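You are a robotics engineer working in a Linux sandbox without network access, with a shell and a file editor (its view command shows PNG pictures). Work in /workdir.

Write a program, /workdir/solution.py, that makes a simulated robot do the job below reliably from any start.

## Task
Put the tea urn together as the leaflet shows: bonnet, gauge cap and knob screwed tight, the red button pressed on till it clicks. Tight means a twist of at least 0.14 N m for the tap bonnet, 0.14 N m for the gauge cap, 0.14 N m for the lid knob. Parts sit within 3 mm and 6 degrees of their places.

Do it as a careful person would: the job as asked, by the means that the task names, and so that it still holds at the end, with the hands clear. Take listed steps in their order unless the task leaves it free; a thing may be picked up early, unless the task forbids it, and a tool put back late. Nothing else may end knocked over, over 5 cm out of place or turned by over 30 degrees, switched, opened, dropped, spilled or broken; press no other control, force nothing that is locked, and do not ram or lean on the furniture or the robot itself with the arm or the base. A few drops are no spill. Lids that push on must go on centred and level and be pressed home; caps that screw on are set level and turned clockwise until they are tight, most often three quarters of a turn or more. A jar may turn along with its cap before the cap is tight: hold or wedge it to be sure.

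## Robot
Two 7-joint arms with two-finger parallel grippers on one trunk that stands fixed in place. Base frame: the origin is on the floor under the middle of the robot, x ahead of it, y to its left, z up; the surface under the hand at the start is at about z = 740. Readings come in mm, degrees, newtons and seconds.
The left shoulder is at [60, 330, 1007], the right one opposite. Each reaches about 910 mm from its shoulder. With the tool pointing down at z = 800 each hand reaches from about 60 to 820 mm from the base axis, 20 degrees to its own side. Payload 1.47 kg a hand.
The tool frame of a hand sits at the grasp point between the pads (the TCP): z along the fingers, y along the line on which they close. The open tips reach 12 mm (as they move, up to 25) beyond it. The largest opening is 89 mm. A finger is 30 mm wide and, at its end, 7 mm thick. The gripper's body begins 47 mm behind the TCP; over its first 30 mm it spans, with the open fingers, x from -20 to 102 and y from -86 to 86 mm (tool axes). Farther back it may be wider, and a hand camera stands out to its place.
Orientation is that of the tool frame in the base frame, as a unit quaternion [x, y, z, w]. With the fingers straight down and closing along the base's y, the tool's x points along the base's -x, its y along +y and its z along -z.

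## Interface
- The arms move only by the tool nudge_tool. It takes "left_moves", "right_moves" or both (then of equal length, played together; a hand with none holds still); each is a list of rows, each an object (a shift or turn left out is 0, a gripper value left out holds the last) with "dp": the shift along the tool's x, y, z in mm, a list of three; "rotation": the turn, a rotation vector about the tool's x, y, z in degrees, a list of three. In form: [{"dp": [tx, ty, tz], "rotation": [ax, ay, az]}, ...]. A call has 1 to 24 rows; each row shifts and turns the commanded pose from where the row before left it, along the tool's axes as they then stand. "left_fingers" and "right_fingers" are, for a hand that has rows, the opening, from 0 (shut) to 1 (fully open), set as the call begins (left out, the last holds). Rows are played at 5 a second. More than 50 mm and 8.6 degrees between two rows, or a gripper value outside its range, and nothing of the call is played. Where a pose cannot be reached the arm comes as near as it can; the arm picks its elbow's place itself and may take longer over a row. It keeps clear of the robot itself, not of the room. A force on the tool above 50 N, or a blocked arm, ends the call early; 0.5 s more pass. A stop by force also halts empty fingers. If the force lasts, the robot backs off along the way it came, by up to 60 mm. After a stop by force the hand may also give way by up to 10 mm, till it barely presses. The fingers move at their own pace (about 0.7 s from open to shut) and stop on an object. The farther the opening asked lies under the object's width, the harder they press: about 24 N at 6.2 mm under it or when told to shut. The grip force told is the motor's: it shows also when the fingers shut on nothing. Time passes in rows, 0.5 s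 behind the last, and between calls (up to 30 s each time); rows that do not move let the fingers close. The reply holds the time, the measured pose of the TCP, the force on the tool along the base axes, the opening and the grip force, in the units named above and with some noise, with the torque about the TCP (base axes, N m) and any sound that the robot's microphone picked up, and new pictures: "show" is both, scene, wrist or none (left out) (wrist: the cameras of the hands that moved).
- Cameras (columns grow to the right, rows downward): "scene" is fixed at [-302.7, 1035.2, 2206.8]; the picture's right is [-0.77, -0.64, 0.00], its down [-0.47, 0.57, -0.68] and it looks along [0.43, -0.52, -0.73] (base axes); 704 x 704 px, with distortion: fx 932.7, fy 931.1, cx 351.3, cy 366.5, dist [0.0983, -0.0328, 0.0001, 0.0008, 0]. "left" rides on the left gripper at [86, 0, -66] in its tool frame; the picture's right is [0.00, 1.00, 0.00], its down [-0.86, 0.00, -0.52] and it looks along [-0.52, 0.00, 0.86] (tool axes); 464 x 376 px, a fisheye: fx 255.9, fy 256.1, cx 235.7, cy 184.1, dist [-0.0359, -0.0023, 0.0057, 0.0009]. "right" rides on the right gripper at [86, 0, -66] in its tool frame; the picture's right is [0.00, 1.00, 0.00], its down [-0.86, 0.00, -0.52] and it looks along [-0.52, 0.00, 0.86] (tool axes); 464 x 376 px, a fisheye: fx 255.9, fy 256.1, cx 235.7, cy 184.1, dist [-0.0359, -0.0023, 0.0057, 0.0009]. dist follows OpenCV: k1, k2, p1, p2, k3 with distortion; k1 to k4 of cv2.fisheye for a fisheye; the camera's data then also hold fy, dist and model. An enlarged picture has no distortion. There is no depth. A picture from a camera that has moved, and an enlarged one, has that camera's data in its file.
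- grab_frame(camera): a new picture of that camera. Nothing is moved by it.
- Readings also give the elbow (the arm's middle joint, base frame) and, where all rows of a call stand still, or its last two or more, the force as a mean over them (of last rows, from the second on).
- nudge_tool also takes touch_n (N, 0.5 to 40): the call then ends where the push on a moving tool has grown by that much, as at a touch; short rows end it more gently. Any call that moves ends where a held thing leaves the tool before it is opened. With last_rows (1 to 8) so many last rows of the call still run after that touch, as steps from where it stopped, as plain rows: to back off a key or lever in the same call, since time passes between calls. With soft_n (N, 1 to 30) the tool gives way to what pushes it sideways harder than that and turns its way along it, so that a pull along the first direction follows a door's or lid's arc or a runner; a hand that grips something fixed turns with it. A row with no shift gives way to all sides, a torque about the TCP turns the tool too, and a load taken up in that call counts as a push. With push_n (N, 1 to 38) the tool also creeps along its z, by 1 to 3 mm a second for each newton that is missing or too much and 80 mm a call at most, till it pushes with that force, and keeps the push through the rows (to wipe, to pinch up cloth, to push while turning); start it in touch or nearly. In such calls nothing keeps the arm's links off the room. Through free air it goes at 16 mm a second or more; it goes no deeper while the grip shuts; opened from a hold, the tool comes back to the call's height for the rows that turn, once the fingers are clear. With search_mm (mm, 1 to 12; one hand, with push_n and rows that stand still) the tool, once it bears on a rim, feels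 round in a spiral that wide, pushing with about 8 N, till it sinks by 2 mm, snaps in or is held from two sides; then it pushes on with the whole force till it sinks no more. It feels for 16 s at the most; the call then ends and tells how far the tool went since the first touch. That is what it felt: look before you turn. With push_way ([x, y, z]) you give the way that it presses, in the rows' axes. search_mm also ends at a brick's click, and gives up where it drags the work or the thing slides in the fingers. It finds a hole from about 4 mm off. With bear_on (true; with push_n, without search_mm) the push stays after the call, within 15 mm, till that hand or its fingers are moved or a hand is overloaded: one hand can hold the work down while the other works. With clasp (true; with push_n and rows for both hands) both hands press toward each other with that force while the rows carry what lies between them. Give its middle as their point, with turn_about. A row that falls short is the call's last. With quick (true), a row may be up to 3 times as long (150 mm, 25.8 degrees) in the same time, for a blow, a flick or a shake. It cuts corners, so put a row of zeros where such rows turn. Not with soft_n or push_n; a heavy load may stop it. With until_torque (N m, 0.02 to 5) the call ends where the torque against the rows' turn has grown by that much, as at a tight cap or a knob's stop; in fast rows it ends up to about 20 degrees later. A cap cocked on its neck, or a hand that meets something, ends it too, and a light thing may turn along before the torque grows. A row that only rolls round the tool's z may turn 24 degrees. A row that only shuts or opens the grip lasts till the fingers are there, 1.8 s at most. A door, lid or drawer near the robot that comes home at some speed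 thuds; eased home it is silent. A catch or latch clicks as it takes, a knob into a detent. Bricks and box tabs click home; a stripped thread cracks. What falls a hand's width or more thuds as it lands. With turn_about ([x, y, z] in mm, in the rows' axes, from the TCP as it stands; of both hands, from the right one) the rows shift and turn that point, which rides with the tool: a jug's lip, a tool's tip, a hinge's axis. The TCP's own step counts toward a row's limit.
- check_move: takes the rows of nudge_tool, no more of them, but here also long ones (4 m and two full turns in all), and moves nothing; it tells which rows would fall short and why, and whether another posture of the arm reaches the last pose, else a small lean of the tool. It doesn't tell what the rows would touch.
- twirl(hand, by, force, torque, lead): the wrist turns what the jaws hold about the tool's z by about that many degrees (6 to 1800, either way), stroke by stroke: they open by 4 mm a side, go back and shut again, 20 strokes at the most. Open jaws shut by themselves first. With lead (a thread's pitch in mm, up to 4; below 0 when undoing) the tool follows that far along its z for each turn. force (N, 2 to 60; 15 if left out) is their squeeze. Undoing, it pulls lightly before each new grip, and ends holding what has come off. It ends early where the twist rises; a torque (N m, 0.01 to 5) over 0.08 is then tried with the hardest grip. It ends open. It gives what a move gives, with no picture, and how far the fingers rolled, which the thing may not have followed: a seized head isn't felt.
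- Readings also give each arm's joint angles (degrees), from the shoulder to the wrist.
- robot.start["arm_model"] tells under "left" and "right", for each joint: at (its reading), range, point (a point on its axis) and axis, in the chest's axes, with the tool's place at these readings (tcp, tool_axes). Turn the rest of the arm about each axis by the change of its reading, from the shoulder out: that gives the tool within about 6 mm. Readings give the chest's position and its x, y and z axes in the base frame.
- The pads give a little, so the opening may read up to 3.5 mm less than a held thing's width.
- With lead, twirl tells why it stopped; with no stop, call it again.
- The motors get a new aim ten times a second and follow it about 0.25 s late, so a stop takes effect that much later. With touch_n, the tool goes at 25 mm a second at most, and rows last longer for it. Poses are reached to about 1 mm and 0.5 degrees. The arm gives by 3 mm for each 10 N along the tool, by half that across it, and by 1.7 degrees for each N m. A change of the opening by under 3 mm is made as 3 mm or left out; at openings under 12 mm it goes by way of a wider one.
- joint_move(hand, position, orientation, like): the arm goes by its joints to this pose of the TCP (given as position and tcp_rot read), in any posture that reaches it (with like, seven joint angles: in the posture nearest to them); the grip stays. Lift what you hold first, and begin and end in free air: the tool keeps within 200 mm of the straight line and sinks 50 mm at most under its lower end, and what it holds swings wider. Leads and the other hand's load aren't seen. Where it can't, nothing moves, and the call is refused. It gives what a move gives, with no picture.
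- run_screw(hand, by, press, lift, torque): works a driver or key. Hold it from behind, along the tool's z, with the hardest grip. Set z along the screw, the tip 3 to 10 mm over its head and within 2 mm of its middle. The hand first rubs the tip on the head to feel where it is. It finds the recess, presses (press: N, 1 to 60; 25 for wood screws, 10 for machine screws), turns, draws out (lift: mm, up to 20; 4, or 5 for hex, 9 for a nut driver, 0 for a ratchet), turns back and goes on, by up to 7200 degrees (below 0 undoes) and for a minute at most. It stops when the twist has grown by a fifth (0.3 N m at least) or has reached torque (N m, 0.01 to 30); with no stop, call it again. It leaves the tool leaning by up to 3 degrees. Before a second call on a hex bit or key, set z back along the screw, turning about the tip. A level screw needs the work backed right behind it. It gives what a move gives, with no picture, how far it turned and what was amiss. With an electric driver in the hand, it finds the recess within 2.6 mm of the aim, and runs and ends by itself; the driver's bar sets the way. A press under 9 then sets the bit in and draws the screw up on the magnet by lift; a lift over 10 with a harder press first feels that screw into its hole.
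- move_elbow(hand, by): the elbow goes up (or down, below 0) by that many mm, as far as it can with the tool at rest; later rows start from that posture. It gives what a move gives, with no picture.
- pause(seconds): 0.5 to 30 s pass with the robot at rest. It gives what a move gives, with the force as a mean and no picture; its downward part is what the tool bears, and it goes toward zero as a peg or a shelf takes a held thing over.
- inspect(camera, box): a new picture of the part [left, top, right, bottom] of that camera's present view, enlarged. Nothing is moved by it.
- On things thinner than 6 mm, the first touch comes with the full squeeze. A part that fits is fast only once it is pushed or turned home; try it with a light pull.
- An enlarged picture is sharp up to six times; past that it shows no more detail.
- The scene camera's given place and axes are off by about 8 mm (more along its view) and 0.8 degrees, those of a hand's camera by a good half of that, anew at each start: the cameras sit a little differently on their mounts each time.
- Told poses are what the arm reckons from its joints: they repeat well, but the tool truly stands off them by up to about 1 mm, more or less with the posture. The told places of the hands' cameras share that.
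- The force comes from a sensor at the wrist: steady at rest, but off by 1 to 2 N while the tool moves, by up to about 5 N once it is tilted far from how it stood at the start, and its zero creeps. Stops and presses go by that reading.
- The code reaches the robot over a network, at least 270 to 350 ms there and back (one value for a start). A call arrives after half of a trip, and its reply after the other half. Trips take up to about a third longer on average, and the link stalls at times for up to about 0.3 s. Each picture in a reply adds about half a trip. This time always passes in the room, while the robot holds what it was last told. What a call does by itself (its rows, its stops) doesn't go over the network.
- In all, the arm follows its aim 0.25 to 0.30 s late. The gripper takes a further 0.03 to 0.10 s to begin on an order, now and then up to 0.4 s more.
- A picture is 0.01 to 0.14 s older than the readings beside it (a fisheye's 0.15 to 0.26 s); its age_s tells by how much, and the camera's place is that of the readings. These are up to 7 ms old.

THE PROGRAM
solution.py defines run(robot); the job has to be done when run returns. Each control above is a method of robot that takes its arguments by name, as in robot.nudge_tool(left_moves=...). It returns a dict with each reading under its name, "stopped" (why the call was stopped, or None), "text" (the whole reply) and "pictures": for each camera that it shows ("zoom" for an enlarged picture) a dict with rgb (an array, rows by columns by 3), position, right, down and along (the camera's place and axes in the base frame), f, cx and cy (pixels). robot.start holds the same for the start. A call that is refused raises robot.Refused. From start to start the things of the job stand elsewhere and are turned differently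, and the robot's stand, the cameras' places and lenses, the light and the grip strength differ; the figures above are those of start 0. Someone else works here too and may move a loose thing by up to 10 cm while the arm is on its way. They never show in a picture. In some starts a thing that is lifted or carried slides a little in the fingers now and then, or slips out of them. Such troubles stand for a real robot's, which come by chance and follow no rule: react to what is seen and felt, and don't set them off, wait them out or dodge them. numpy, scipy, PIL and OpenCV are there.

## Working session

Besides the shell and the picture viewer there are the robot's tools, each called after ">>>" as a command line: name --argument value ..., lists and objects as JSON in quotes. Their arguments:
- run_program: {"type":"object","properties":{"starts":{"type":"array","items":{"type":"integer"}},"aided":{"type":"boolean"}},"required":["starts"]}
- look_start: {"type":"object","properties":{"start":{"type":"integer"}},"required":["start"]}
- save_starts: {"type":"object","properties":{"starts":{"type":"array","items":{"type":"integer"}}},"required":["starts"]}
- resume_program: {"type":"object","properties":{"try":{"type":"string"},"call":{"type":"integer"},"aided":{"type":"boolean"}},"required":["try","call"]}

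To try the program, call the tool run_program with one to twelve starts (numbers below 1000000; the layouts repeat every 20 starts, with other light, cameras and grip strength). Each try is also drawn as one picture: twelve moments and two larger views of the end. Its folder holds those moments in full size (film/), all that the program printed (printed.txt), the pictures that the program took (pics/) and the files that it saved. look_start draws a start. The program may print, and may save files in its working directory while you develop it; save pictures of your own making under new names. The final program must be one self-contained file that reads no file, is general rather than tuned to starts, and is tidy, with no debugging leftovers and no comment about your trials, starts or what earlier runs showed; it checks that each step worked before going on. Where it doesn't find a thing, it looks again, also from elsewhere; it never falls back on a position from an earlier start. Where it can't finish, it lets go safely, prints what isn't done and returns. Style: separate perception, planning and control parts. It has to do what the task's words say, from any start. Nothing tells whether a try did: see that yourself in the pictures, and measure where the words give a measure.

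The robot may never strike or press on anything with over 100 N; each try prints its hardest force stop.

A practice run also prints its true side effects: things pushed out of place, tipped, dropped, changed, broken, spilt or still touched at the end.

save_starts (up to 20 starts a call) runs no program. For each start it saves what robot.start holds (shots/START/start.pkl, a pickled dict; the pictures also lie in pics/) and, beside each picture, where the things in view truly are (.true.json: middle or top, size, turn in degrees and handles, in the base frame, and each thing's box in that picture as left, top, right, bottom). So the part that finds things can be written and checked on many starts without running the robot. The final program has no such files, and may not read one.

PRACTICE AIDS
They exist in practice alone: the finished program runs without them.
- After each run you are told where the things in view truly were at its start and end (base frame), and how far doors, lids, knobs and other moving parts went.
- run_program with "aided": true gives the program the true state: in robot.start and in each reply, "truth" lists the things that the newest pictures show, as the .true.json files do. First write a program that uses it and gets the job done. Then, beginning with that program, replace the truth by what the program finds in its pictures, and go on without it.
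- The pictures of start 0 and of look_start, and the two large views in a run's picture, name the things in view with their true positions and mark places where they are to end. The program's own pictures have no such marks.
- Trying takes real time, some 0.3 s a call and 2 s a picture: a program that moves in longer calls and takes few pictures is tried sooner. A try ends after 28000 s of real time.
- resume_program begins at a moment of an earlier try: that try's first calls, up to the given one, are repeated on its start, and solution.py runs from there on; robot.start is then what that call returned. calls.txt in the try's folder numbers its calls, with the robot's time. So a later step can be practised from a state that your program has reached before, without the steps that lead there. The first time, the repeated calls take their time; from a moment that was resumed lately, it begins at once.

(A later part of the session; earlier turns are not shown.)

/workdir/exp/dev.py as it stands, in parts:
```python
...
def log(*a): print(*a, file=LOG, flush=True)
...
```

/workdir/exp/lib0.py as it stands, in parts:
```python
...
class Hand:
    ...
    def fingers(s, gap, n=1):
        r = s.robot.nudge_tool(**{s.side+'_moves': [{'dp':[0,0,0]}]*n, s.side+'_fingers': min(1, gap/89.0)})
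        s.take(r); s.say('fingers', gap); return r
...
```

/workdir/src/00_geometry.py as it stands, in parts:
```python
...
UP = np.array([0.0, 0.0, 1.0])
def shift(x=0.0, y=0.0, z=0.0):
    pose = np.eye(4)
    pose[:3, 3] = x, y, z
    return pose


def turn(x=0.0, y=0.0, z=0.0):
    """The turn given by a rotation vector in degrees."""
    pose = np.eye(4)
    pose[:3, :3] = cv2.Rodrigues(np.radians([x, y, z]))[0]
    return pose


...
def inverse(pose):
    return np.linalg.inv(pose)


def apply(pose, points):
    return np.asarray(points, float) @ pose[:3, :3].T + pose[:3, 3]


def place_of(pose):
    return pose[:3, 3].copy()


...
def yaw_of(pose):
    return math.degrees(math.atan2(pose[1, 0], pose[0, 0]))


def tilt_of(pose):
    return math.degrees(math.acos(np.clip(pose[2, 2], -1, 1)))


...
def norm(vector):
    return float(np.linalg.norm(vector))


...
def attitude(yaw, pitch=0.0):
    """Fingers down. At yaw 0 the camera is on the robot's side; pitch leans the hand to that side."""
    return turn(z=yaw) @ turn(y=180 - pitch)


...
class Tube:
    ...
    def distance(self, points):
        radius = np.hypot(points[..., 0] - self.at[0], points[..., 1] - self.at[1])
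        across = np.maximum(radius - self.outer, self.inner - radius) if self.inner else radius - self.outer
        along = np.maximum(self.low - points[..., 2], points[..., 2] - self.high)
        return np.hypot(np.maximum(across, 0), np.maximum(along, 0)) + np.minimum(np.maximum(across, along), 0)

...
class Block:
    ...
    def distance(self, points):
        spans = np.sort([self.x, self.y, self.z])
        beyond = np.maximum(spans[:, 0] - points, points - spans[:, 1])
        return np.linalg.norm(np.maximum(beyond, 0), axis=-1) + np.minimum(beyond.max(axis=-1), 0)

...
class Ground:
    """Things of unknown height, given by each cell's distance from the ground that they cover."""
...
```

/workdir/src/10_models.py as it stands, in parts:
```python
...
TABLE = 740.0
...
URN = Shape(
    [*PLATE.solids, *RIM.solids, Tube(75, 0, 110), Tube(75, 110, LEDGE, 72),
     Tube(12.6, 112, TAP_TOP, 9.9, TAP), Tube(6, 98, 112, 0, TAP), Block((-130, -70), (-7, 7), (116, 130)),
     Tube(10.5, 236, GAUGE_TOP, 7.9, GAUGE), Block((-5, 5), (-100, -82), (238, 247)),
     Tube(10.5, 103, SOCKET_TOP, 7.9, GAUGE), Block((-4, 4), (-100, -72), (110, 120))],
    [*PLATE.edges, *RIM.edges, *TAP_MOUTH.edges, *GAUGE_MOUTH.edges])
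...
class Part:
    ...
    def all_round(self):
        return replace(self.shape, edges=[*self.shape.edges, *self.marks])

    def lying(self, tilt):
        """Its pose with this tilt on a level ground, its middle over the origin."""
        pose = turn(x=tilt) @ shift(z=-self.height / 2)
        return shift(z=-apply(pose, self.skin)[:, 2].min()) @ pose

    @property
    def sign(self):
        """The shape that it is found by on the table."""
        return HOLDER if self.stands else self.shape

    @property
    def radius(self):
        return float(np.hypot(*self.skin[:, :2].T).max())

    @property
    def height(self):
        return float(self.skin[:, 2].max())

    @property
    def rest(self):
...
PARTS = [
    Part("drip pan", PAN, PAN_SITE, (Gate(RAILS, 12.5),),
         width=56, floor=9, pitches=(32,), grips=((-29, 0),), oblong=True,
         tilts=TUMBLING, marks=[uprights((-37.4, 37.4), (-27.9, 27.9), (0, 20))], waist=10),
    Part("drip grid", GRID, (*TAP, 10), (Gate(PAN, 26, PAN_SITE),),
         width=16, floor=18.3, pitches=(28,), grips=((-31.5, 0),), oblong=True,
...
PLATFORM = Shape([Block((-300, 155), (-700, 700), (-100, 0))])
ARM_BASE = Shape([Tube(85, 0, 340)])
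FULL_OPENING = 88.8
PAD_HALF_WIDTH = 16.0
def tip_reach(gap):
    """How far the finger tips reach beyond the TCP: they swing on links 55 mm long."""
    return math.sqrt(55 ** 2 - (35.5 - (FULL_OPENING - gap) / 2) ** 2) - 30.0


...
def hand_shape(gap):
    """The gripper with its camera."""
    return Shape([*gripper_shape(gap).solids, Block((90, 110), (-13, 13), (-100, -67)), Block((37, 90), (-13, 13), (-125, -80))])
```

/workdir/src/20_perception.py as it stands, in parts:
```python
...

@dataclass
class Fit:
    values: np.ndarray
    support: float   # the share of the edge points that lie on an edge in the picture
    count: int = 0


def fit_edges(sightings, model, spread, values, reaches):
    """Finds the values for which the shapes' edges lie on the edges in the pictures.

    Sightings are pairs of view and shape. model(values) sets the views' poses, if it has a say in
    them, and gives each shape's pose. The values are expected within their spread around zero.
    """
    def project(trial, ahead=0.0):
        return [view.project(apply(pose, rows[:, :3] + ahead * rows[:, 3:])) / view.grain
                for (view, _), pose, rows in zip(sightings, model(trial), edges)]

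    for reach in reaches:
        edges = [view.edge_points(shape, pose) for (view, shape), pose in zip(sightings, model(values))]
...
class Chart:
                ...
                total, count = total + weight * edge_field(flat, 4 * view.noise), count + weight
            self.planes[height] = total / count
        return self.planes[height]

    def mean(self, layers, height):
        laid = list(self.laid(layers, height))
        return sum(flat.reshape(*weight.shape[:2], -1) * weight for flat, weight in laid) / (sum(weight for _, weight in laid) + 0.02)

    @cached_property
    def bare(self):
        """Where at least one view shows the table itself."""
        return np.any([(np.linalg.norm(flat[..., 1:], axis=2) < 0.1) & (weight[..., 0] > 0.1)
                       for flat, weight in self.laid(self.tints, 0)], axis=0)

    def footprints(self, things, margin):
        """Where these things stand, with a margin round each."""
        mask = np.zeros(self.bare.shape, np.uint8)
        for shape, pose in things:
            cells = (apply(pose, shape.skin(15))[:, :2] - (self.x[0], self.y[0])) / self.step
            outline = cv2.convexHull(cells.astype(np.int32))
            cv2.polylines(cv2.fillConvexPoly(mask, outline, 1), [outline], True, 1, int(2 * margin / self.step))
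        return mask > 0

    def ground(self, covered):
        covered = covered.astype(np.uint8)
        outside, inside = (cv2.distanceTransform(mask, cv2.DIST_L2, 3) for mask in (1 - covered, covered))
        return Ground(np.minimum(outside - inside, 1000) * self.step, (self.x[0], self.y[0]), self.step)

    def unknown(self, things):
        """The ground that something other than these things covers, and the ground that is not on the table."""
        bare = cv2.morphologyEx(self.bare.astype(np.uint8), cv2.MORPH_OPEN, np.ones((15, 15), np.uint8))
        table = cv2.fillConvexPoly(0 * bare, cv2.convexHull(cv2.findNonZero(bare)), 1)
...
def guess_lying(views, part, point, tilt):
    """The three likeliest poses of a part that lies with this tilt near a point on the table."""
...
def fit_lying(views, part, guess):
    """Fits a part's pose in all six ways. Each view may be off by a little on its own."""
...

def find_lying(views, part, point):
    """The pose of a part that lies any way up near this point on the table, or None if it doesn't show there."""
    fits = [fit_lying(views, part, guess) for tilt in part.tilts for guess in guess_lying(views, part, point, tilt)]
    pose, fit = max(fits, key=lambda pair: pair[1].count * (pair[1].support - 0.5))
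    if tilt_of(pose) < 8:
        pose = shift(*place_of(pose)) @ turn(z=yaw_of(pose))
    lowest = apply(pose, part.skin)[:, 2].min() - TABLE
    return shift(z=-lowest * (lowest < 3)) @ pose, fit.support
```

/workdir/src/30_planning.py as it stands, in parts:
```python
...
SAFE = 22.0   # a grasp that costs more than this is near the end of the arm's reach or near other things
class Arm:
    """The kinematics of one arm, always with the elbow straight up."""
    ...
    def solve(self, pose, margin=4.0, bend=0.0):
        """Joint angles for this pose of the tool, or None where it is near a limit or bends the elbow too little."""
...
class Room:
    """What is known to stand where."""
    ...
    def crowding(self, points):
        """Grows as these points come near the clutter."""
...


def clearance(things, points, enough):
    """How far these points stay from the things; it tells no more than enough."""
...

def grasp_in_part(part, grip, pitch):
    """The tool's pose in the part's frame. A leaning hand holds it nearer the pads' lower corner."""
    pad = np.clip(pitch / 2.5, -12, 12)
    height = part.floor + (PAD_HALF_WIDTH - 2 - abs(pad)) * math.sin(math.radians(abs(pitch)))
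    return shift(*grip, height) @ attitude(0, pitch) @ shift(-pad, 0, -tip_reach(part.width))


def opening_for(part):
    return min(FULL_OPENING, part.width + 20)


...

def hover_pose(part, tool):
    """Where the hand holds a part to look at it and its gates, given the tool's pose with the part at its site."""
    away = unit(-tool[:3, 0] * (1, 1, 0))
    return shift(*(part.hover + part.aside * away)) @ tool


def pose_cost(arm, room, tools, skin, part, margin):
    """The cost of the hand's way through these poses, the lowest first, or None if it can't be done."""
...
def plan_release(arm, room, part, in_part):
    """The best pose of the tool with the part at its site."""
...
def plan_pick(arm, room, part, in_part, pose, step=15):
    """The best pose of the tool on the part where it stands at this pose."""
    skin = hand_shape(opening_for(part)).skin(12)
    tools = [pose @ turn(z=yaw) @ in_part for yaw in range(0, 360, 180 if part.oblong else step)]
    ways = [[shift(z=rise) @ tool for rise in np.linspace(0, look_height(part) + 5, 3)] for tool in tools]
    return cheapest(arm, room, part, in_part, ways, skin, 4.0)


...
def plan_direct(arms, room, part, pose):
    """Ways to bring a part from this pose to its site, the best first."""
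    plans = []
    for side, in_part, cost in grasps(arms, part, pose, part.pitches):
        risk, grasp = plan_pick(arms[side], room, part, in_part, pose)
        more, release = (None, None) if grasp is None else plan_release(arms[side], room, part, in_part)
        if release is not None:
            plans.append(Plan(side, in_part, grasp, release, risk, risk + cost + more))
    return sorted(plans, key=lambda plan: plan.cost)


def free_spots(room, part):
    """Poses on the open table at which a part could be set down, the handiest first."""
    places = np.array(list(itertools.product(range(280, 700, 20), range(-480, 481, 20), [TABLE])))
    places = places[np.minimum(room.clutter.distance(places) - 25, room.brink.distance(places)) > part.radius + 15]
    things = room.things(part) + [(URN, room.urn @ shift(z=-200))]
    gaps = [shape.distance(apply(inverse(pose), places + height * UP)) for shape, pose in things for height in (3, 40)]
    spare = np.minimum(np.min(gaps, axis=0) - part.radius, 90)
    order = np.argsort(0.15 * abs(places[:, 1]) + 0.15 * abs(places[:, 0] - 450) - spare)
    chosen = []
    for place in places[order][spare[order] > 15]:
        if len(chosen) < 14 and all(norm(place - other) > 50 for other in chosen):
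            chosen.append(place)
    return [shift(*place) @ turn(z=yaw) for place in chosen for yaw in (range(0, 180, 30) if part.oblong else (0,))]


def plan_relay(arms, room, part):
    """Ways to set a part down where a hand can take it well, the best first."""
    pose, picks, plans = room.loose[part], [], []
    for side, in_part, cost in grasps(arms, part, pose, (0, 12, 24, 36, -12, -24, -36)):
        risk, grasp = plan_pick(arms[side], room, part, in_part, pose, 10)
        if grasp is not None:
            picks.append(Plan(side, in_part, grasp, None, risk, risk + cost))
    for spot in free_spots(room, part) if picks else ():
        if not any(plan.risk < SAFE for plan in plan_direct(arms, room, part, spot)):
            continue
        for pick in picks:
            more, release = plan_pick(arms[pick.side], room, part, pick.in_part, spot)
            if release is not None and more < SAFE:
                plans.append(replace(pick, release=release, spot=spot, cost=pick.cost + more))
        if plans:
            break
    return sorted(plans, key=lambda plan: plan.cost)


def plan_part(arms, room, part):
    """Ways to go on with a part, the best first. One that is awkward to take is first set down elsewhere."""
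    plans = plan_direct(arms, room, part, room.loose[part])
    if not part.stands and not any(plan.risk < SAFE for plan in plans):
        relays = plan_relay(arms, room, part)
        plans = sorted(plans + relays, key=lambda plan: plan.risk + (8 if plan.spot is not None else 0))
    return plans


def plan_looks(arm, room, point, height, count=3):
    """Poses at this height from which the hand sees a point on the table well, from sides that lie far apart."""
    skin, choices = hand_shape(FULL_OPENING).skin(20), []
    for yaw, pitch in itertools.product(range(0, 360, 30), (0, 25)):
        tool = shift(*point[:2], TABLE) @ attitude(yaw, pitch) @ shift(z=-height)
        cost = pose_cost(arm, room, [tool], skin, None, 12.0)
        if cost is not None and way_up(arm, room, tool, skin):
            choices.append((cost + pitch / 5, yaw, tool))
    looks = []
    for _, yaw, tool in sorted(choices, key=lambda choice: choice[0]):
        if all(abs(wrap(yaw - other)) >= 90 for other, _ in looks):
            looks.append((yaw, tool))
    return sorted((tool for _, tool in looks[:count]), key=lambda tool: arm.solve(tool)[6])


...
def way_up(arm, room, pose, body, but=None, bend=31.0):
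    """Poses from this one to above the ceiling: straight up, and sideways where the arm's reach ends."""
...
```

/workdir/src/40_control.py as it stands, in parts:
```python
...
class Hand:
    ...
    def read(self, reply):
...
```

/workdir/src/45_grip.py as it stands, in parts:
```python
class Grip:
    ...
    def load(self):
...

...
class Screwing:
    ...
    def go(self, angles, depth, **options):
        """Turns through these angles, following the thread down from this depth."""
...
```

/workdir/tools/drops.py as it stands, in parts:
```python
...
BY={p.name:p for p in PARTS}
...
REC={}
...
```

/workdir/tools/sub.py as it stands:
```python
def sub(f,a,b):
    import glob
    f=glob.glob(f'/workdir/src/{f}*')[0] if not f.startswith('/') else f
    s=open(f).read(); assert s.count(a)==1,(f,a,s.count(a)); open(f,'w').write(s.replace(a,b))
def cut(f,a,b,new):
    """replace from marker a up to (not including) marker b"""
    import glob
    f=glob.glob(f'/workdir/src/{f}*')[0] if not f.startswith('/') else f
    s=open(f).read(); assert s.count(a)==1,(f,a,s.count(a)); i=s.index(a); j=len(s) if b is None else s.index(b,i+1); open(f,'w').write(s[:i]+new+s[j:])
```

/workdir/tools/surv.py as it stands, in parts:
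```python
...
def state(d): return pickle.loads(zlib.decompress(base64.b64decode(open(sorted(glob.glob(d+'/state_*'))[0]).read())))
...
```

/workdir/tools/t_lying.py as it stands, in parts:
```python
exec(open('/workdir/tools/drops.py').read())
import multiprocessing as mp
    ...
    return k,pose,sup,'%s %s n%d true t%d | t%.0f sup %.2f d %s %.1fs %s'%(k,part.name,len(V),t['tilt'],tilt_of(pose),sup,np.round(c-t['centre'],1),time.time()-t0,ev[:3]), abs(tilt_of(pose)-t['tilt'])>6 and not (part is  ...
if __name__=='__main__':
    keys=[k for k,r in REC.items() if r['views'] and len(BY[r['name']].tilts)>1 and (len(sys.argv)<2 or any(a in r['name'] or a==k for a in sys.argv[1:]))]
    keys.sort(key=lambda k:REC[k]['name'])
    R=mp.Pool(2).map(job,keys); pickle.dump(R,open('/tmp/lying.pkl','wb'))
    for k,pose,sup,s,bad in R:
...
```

View /workdir/view/a.png

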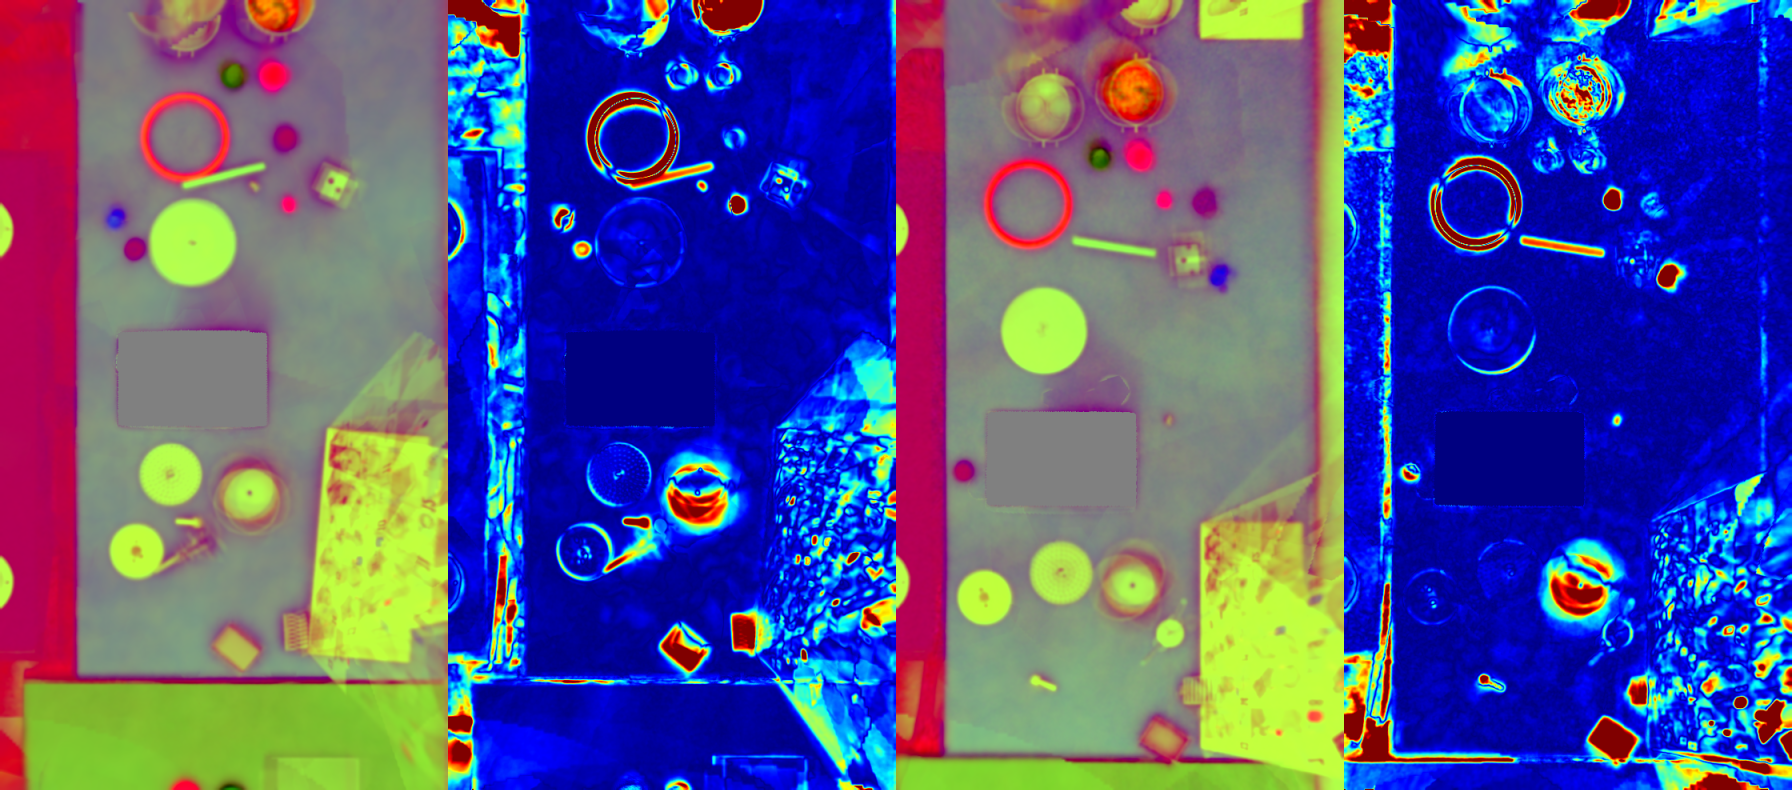

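```bash
cd /workdir && python3 - <<'E'
exec(open('tools/sub.py').read())
# ---- models
sub('10','''    @property
    def sign(self):''','''    @property
    def girth(self):
        """How wide it is along its x at the waist."""
        return float(np.ptp(self.skin[abs(self.skin[:, 2] - self.waist) < 4.1, 0]))

    @property
    def sign(self):''')
# ---- perception
cut('20','def find_lying(',None,'''def find_lying(views, part, point):
    """The pose of a part that lies any way up near this point on the table, or None if it doesn't show there."""
    fits = [fit_lying(views, part, guess) for tilt in part.tilts for guess in guess_lying(views, part, point, tilt)]
    pose, fit = max(fits, key=lambda pair: pair[1].count * (pair[1].support - 0.5))
    if (pose[2, 2] > 0) and part.shape.size * norm(pose[:2, 2]) < 2.5:
        pose = shift(*place_of(pose)) @ turn(z=yaw_of(pose))
    lowest = apply(pose, part.skin)[:, 2].min() - TABLE
    log('   found', part.name, apply(pose, (0, 0, part.height / 2)), 'tilt %.0f low %.1f sup %.2f' % (tilt_of(pose), lowest, fit.support))
    return shift(z=-lowest * (abs(lowest) < 3)) @ pose if fit.support > 0.7 else None
''')
sub('20','''    def footprints(self, things, margin):''','''    @cached_property
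    def colours(self):
        """The tint of whatever lies flat on the table."""
        return self.mean(self.tints, 6)

    def changes(self, earlier, things):
        """Middle and length of each patch that has newly been covered by something other than these things."""
        change = np.linalg.norm((self.colours - earlier.colours) * (0.4, 1, 1), axis=2)
        new = (np.minimum(change, np.linalg.norm(self.colours[..., 1:], axis=2)) > 0.06) & ~self.footprints(things, 4)
        new = cv2.morphologyEx(new.astype(np.uint8), cv2.MORPH_OPEN, np.ones((3, 3), np.uint8))
        new = cv2.morphologyEx(new, cv2.MORPH_CLOSE, np.ones((9, 9), np.uint8))
        for outline in cv2.findContours(new, cv2.RETR_EXTERNAL, cv2.CHAIN_APPROX_NONE)[0]:
            (column, row), sides, _ = cv2.minAreaRect(outline)
            yield np.array([self.x[0] + column * self.step, self.y[0] + row * self.step, TABLE]), max(sides) * self.step

    def footprints(self, things, margin):''')
# ---- planning
cut('30','@dataclass\nclass Plan:','def grasp_in_part','''@dataclass
class Plan:
    """How one hand takes a part and where it lets it go."""
    side: str
    width: float
    in_part: np.ndarray
    grasp: np.ndarray
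    release: np.ndarray
    risk: float              # the cost of taking the part
    cost: float
    final: bool = True       # if not, the part is set down on the table, from where it can be taken better


def is_upright(pose):
    return tilt_of(pose) < 15


''')
cut('30','def opening_for','def hover_pose','''def opening_for(width):
    return min(FULL_OPENING, width + 20)


def look_height(part):
    """How far above its grasp the hand stops to look at a part."""
    return part.height - part.floor + 22 + 0.6 * part.radius


''')
sub('30','skin = hand_shape(opening_for(part)).skin(12)','skin = hand_shape(opening_for(part.width)).skin(12)')
sub('30','plans.append(Plan(side, in_part, grasp, release, risk, risk + cost + more))','plans.append(Plan(side, part.width, in_part, grasp, release, risk, risk + cost + more))')
sub('30','picks.append(Plan(side, in_part, grasp, None, risk, risk + cost))','picks.append(Plan(side, part.width, in_part, grasp, None, risk, risk + cost, final=False))')
sub('30','plans.append(replace(pick, release=release, spot=spot, cost=pick.cost + more))','plans.append(replace(pick, release=release, cost=pick.cost + more))')
cut('30','def free_spots','def plan_relay','''def free_places(room, part, radius):
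    """Places on the open table with this much room round them, the handiest first."""
    places = np.array(list(itertools.product(range(280, 700, 20), range(-480, 481, 20), [TABLE])))
    places = places[np.minimum(room.clutter.distance(places) - 25, room.brink.distance(places)) > radius + 15]
    things = room.things(part) + [(URN, room.urn @ shift(z=-200))]
    gaps = [shape.distance(apply(inverse(pose), places + height * UP)) for shape, pose in things for height in (3, 40)]
    spare = np.minimum(np.min(gaps, axis=0) - radius, 90)
    order = np.argsort(0.15 * abs(places[:, 1]) + 0.15 * abs(places[:, 0] - 450) - spare)
    chosen = []
    for place in places[order][spare[order] > 15]:
        if len(chosen) < 14 and all(norm(place - other) > 50 for other in chosen):
            chosen.append(place)
    return chosen


def free_spots(room, part):
    """Poses on the open table at which a part could be stood, the handiest first."""
    yaws = range(0, 180, 30) if part.oblong else (0,)
    return [shift(*place) @ turn(z=yaw) for place in free_places(room, part, part.radius) for yaw in yaws]


''')
cut('30','def plan_part','def plan_looks','''def side_grasp(part, pose, spin, pitch, tilt):
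    """A grasp at the waist for taking a part at this pose and setting it down with this tilt.

    Gives its cost, the tool's pose in the part's frame and the part's pose as it is let go over the origin.
    The part is held the nearer to a corner of the pads, the less room the table leaves the fingers.
    """
    tip, hand = tip_reach(part.girth), hand_shape(part.girth + 1)
    held = shift(z=part.waist) @ attitude(spin, pitch)
    end = turn(y=math.copysign(tilt, pitch)) @ turn(z=-spin) @ shift(z=-part.height / 2)
    end = shift(z=TABLE - apply(end, part.skin)[:, 2].min()) @ end
    corners = hand.skin(200)
    spare = np.where(corners[:, 2] > 0, 0.6, 6.0) + TABLE
    room_first, room_last = ((apply(where @ held, corners)[:, 2] - spare).min() for where in (pose, end))
    choices = []
    for aside, depth in itertools.product(range(-12, 13, 2), (3, 5, 8, 12)):
        offset = shift(-aside, 0, depth - tip)
        clear, fall = room_first + (pose @ held)[2, :3] @ place_of(offset), -room_last - (end @ held)[2, :3] @ place_of(offset)
        if clear > 0 and fall < 18:
            cost = 0.6 * max(fall, 0) + max(3 - clear, 0) + 12 / depth + 12 / (PAD_HALF_WIDTH - abs(aside))
            choices.append((cost, held @ offset, shift(z=max(fall, 0)) @ end))
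    best = min(choices, key=lambda choice: choice[0], default=None)
    return best if best and hand.distance(apply(inverse(best[1]), part.skin)).min() > 0 else None


def leaning_cost(arm, room, part, tool):
    """The cost of a pose in which the hand may lean low over the table, or None if it can't be taken."""
    skin = hand_shape(opening_for(part.girth)).skin(12)
    cost = pose_cost(arm, room, [shift(z=rise) @ tool for rise in (0, 30, 60)], skin, part, 3.0)
    if cost is None or room.crowding(apply(tool, skin[skin[:, 2] < -30])) > 8:
        return None
    forearm = arm.forearm(arm.solve(tool))
    free = min(clearance(room.stand, forearm[6:], 80.0), forearm[:, 2].min() - TABLE) > 60
    return cost if free and way_up(arm, room, tool, skin, part) else None


def side_grasps(part, pose, tilt):
    """All such grasps in which the pads close along a level line, the cheapest first."""
    pitches = range(25, 50, 10) if part.stands and not tilt else range(-175, 180, 10)
    ways = [(spin, pitch) for spin, pitch in itertools.product(range(90, 450, 180 if part.oblong else 45), pitches)
            if abs((pose @ attitude(spin))[2, 1]) < 0.25 and (pose @ attitude(spin, pitch))[2, 2] < -0.3]
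    return sorted(filter(None, (side_grasp(part, pose, *way, tilt) for way in ways)), key=lambda grasp: grasp[0])


def plan_lay_down(arm, room, part, in_part, end):
    """Where to let a part go on the open table. If it doesn't stand yet, a hand has to be able to go on from there."""
    rests = end.copy()
    rests[2, 3] -= apply(end, part.skin)[:, 2].min() - TABLE
    onward = [grasp[1] for grasp in side_grasps(part, rests, 0)[:4]] if 45 < tilt_of(end) < 120 else []
    for place in free_places(room, part, norm(np.ptp(apply(end, part.skin)[:, :2], axis=0)) / 2):
        spots = [shift(*place[:2]) @ turn(z=yaw) for yaw in range(0, 360, 30) if place[1] * arm.sign > -150]
        costs = [(leaning_cost(arm, room, part, spot @ end @ in_part), spot) for spot in spots]
        for cost, spot in sorted((pair for pair in costs if pair[0] is not None and pair[0] < SAFE), key=lambda pair: pair[0]):
            if not onward or any((leaning_cost(arm, room, part, spot @ rests @ grasp) or SAFE) < SAFE for grasp in onward):
                return cost, spot @ end @ in_part
    return None, None


def plan_righting(arms, room, part):
    """Ways to turn a fallen part upright, or else part of the way, or else to lay it where that can be done."""
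    pose, plans = room.loose[part], []
    for tilt in (0, *(() if part.stands else (20,)), *sorted(part.tilts)[1:]):
        picks = []
        for (cost, in_part, end), (side, arm) in itertools.product(side_grasps(part, pose, tilt), arms.items()):
            risk = leaning_cost(arm, room, part, pose @ in_part) if pose[1, 3] * arm.sign > -230 and len(picks) < 12 else None
            if risk is not None and (risk < SAFE + 8 or tilt > tilt_of(pose) - 20):
                picks.append((Plan(side, part.girth, in_part, pose @ in_part, None, risk, risk + cost, bool(part.stands and not tilt)), end))
        for pick, end in sorted(picks, key=lambda pair: pair[0].cost)[:3]:
            arm = arms[pick.side]
            more, release = plan_release(arm, room, part, pick.in_part) if pick.final else plan_lay_down(arm, room, part, pick.in_part, end)
            if release is not None:
                plans.append(replace(pick, release=release, cost=pick.cost + more))
        if plans:
            break
    return sorted(plans, key=lambda plan: plan.cost)


def plan_part(arms, room, part):
    """Ways to go on with a part, the best first. One that is awkward to take is first set down elsewhere."""
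    if not is_upright(room.loose[part]):
        return plan_righting(arms, room, part)
    plans = plan_direct(arms, room, part, room.loose[part])
    if not part.stands and not any(plan.risk < SAFE for plan in plans):
        relays = plan_relay(arms, room, part)
        plans = sorted(plans + relays, key=lambda plan: plan.risk + (0 if plan.final else 8))
    return plans


''')
E
cat > tools/t_right.py <<'E'
exec(open('/workdir/tools/drops.py').read())
import multiprocessing as mp
cv2.setNumThreads(1)
R={k:p for k,p,*_ in pickle.load(open('/tmp/lying.pkl','rb'))}
def mkroom(s):
    st=state(f'/workdir/runs/021_start{s}'); start=pickle.load(open(f'/workdir/shots/{int(s)%20}/start.pkl','rb'))
    arms={k:Arm(start,k) for k in ('right','left')}
    room=Room([(PLATFORM,shift(z=TABLE))]+[(ARM_BASE,shift(*a.shoulder[:2],TABLE)) for a in arms.values()],st['urn'],st['holder'],{BY[k]:v for k,v in st['loose'].items()})
    room.clutter,room.brink=(Ground(st[k][0].astype(float),*st[k][1:]) for k in ('clutter','brink')); return arms,room
def job(k):
    part=BY[REC[k]['name']]; arms,room=mkroom(k[:2]); pose=R[k]; out='%s %s at %s'%(k,part.name,place_of(pose)[:2].round())
    for p in PARTS[:PARTS.index(part)]:
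        room.loose.pop(p,None); room.fitted.append(p)
    for p in list(room.loose):
        if p is not part and p.shape.distance(apply(inverse(room.loose[p]),apply(pose,part.skin))).min()<0: del room.loose[p]
    for n in range(5):
        room.loose[part]=pose; t0=time.time(); plans=plan_part(arms,room,part)
        if not plans: return out+' NO PLAN t%.0f %.0fs'%(tilt_of(pose),time.time()-t0)
        p=plans[0]; end=p.release@inverse(p.in_part); lean=lambda t:math.copysign(180-tilt_of(t),-t[2,0])
        off=place_of(inverse(p.in_part)@shift(z=part.waist)); fall=apply(end,part.skin)[:,2].min()-TABLE
        if p.final: return out+(' | fit' if is_upright(pose) else ' | FIT %s %.0f>%.0f %.0fs'%(p.side[0],lean(p.grasp),lean(p.release),time.time()-t0))
        out+=' | t%.0f>%.0f %s %.0f>%.0f u%.0f d%.0f f%.0f c%.0f %.0fs'%(tilt_of(pose),tilt_of(end),p.side[0],lean(p.grasp),lean(p.release),off[0],tip_reach(p.width)-off[2],fall,p.cost,time.time()-t0)
        pose=shift(z=-fall)@end if tilt_of(end)>45 else shift(*end[:2,3],TABLE)@turn(z=yaw_of(end))
    return out
if __name__=='__main__':
    keys=[k for k in R if R[k] is not None and not is_upright(R[k]) and (len(sys.argv)<2 or any(a in REC[k]['name'] or a==k for a in sys.argv[1:]))]
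    for s in mp.Pool(2).imap(job,keys): print(s,flush=True)
E
export OMP_NUM_THREADS=1 OPENBLAS_NUM_THREADS=1 && time timeout 560 python3 tools/t_right.py
```

```text
20/9 drip grid at [338. 504.] | t180>90 l 25>-65 u2 d5 f0 c15 1s | t90>0 l -45>45 u8 d5 f8 c23 1s | fit
21/9 drip grid at [461. 553.] | t141>90 l -6>45 u6 d8 f0 c8 1s | t90>0 l 25>-65 u-6 d8 f-0 c20 0s | fit
24/10 drip grid at [636. 454.] | t140>141 l 25>24 u4 d8 f0 c29 1s | t141>90 r -6>45 u6 d8 f0 c12 4s | t90>0 l 25>-65 u-6 d8 f-0 c15 1s | fit
25/11 drip grid at [584. 404.] | t141>90 l -14>-65 u-0 d8 f0 c19 4s | t90>0 l 25>-65 u-6 d8 f-0 c18 1s | fit
26/11 drip grid at [650. 423.] | t141>141 l 24>24 u4 d8 f0 c27 1s | t141>90 l -6>45 u6 d8 f0 c8 1s | t90>0 l 25>-65 u-6 d8 f-0 c21 0s | fit
30/11 drip grid at [675. 531.] NO PLAN t177 1s
31/10 drip grid at [379. -10.] NO PLAN t178 1s
22/0 drip pan at [542. 601.] | t180>90 l 35>-55 u10 d5 f0 c22 1s | t90>0 l -55>35 u6 d5 f0 c22 0s | fit
24/0 drip pan at [464. 525.] | t168>90 l 37>-55 u12 d5 f0 c30 2s | t90>0 l 25>-65 u-10 d8 f0 c21 2s | fit
25/0 drip pan at [560. 475.] | t180>90 l 35>-55 u10 d5 f0 c25 4s | t90>0 r -55>35 u6 d5 f0 c19 1s | t0>0 r 0>0 u-29 d1 f0 c5 1s | fit
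26/0 drip pan at [542. 454.] | t179>90 l 34>-55 u10 d5 f0 c22 1s | t90>0 r 35>-55 u-10 d8 f0 c11 1s | t0>0 r 0>0 u-29 d1 f0 c5 1s | fit
27/0 drip pan at [314. 489.] | t180>90 l 25>-65 u10 d5 f0 c19 1s | t90>0 l 25>-65 u-10 d8 f0 c20 1s | fit
28/0 drip pan at [602. 554.] | t180>180 l -55>-55 u-12 d5 f0 c34 2s | t180>90 r -55>35 u-12 d5 f0 c15 3s | t90>0 r 25>-65 u-10 d8 f0 c24 1s | fit
29/0 drip pan at [622. 378.] NO PLAN t180 0s
31/0 drip pan at [640. 340.] | t180>90 l 25>-65 u10 d5 f0 c32 1s | t90>0 r 25>-65 u-10 d8 f0 c22 1s | fit
20/10 gauge cap at [ 360. -426.] | t90>0 r 25>-65 u-2 d5 f1 c20 0s | fit
24/11 gauge cap at [ 670. -284.] | t90>0 r 25>-65 u-2 d5 f1 c19 1s | fit
25/12 gauge cap at [ 440. -491.] | t90>20 r 5>-65 u0 d8 f0 c20 1s | fit
29/12 gauge cap at [ 632. -478.] | t90>180 r 15>-75 u-10 d5 f10 c32 1s | t180>90 r -65>25 u-8 d5 f0 c16 6s | t90>0 r 25>-65 u-2 d5 f1 c23 1s | fit
30/12 gauge cap at [ 704. -239.] | t180>90 r 35>-55 u2 d3 f3 c26 3s | t90>0 r 25>-65 u-2 d3 f1 c17 1s | fit
20/2 gauge tube at [ 521. -310.] NO PLAN t90 0s
22/3 gauge tube at [ 494. -261.] NO PLAN t90 0s
23/3 gauge tube at [ 394. -450.] NO PLAN t90 0s
24/3 gauge tube at [ 570. -474.] NO PLAN t105 0s
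26/3 gauge tube at [ 596. -433.] NO PLAN t90 0s
28/3 gauge tube at [ 538. -186.] NO PLAN t100 0s
29/3 gauge tube at [ 591. -416.] NO PLAN t105 0s
30/3 gauge tube at [ 586. -286.] NO PLAN t90 0s
23/7 lid knob at [ 634. -608.] | t180>90 r 25>-65 u2 d3 f0 c26 3s | t90>0 l 25>-65 u-6 d5 f1 c21 1s | fit
30/7 lid knob at [ 683. -369.] | t90>0 r -65>25 u-2 d5 f2 c17 1s | fit
20/12 pump stem at [373. 327.] | t104>100 l 31>35 u8 d5 f-0 c9 1s | t100>0 l 15>-85 u8 d5 f0 c19 2s | fit
23/14 pump stem at [ 706. -206.] | t100>100 r 35>35 u10 d5 f-0 c18 3s | t100>0 l 15>-85 u8 d5 f0 c17 3s | fit
25/13 pump stem at [377. 372.] | t100>100 l 15>15 u6 d5 f-0 c16 4s | t100>0 r 15>-85 u8 d5 f0 c19 4s | fit
26/14 pump stem at [490. 247.] | t100>0 l 25>-75 u10 d5 f0 c34 0s | fit
27/13 pump stem at [439. 317.] | t102>0 l 17>-85 u6 d5 f0 c22 3s | fit
28/14 pump stem at [645.  -8.] | t100>20 r -15>-95 u-8 d5 f0 c19 4s | fit
31/13 pump stem at [456. 406.] | t101>0 l 16>-85 u8 d5 f0 c23 1s | fit
23/2 red tap button at [ 545. -578.] | t179>90 r 26>-65 u8 d3 f13 c37 3s | t90>0 l 25>-65 u0 d3 f9 c28 1s | fit
26/2 red tap button at [ 632. -376.] | t89>20 r 4>-65 u-8 d5 f0 c23 1s | fit
30/2 red tap button at [ 604. -390.] | t88>0 r 33>-55 u2 d3 f10 c31 1s | fit
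23/8 tap bonnet at [ 350. -249.] | t180>90 r 25>-65 u6 d3 f5 c21 2s | t90>0 l 25>-65 u-8 d3 f1 c22 1s | fit
26/8 tap bonnet at [ 351. -293.] | t180>90 r 35>-55 u8 d3 f5 c33 3s | t90>0 r 25>-65 u-8 d3 f1 c27 1s | fit
20/11 tap plunger at [458. 457.] | t97>97 l 8>8 u6 d3 f0 c11 1s | t97>0 l -62>35 u-12 d3 f0 c28 1s | fit
21/11 tap plunger at [401. 358.] | t98>20 l 3>-75 u-4 d3 f0 c25 0s | fit
22/11 tap plunger at [383. 211.] | t97>20 r 2>-75 u-4 d3 f0 c22 1s | fit
23/13 tap plunger at [377.  45.] | t97>0 r -62>35 u-12 d3 f0 c25 1s | fit
24/12 tap plunger at [235. 120.] | t97>0 r -52>45 u-12 d3 f1 c23 1s | fit
26/13 tap plunger at [476. 224.] | t98>0 r -63>35 u-12 d3 f0 c30 1s | fit
27/12 tap plunger at [251. 102.] | t98>0 l -53>45 u-12 d3 f1 c28 0s | fit
28/13 tap plunger at [270. 244.] | t98>0 l -53>45 u-12 d3 f1 c37 0s | fit
29/13 tap plunger at [277. 166.] NO PLAN t98 0s
30/13 tap plunger at [358. 513.] | t97>20 l 2>-75 u-4 d3 f0 c19 1s | fit
31/12 tap plunger at [717. -64.] | t98>97 r 7>8 u6 d3 f0 c19 1s | t97>0 r -62>35 u-12 d3 f0 c16 1s | fit
20/3 tap spring at [ 447. -284.] NO PLAN t87 0s
22/5 tap spring at [ 687. -231.] | t86>0 r 41>-45 u12 d3 f16 c37 0s | fit
24/5 tap spring at [ 446. -372.] NO PLAN t89 0s
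26/5 tap spring at [ 579. -409.] | t88>0 r -53>35 u-12 d3 f13 c35 1s | fit
30/5 tap spring at [610.  33.] | t91>0 r -56>35 u-12 d3 f13 c32 1s | fit
31/5 tap spring at [ 549. -380.] | t96>90 r -1>5 u0 d3 f0 c11 1s | t90>0 r -65>25 u-12 d3 f9 c21 1s | fit
real	1m24.921s
user	2m43.617s
sys	0m0.439s
```

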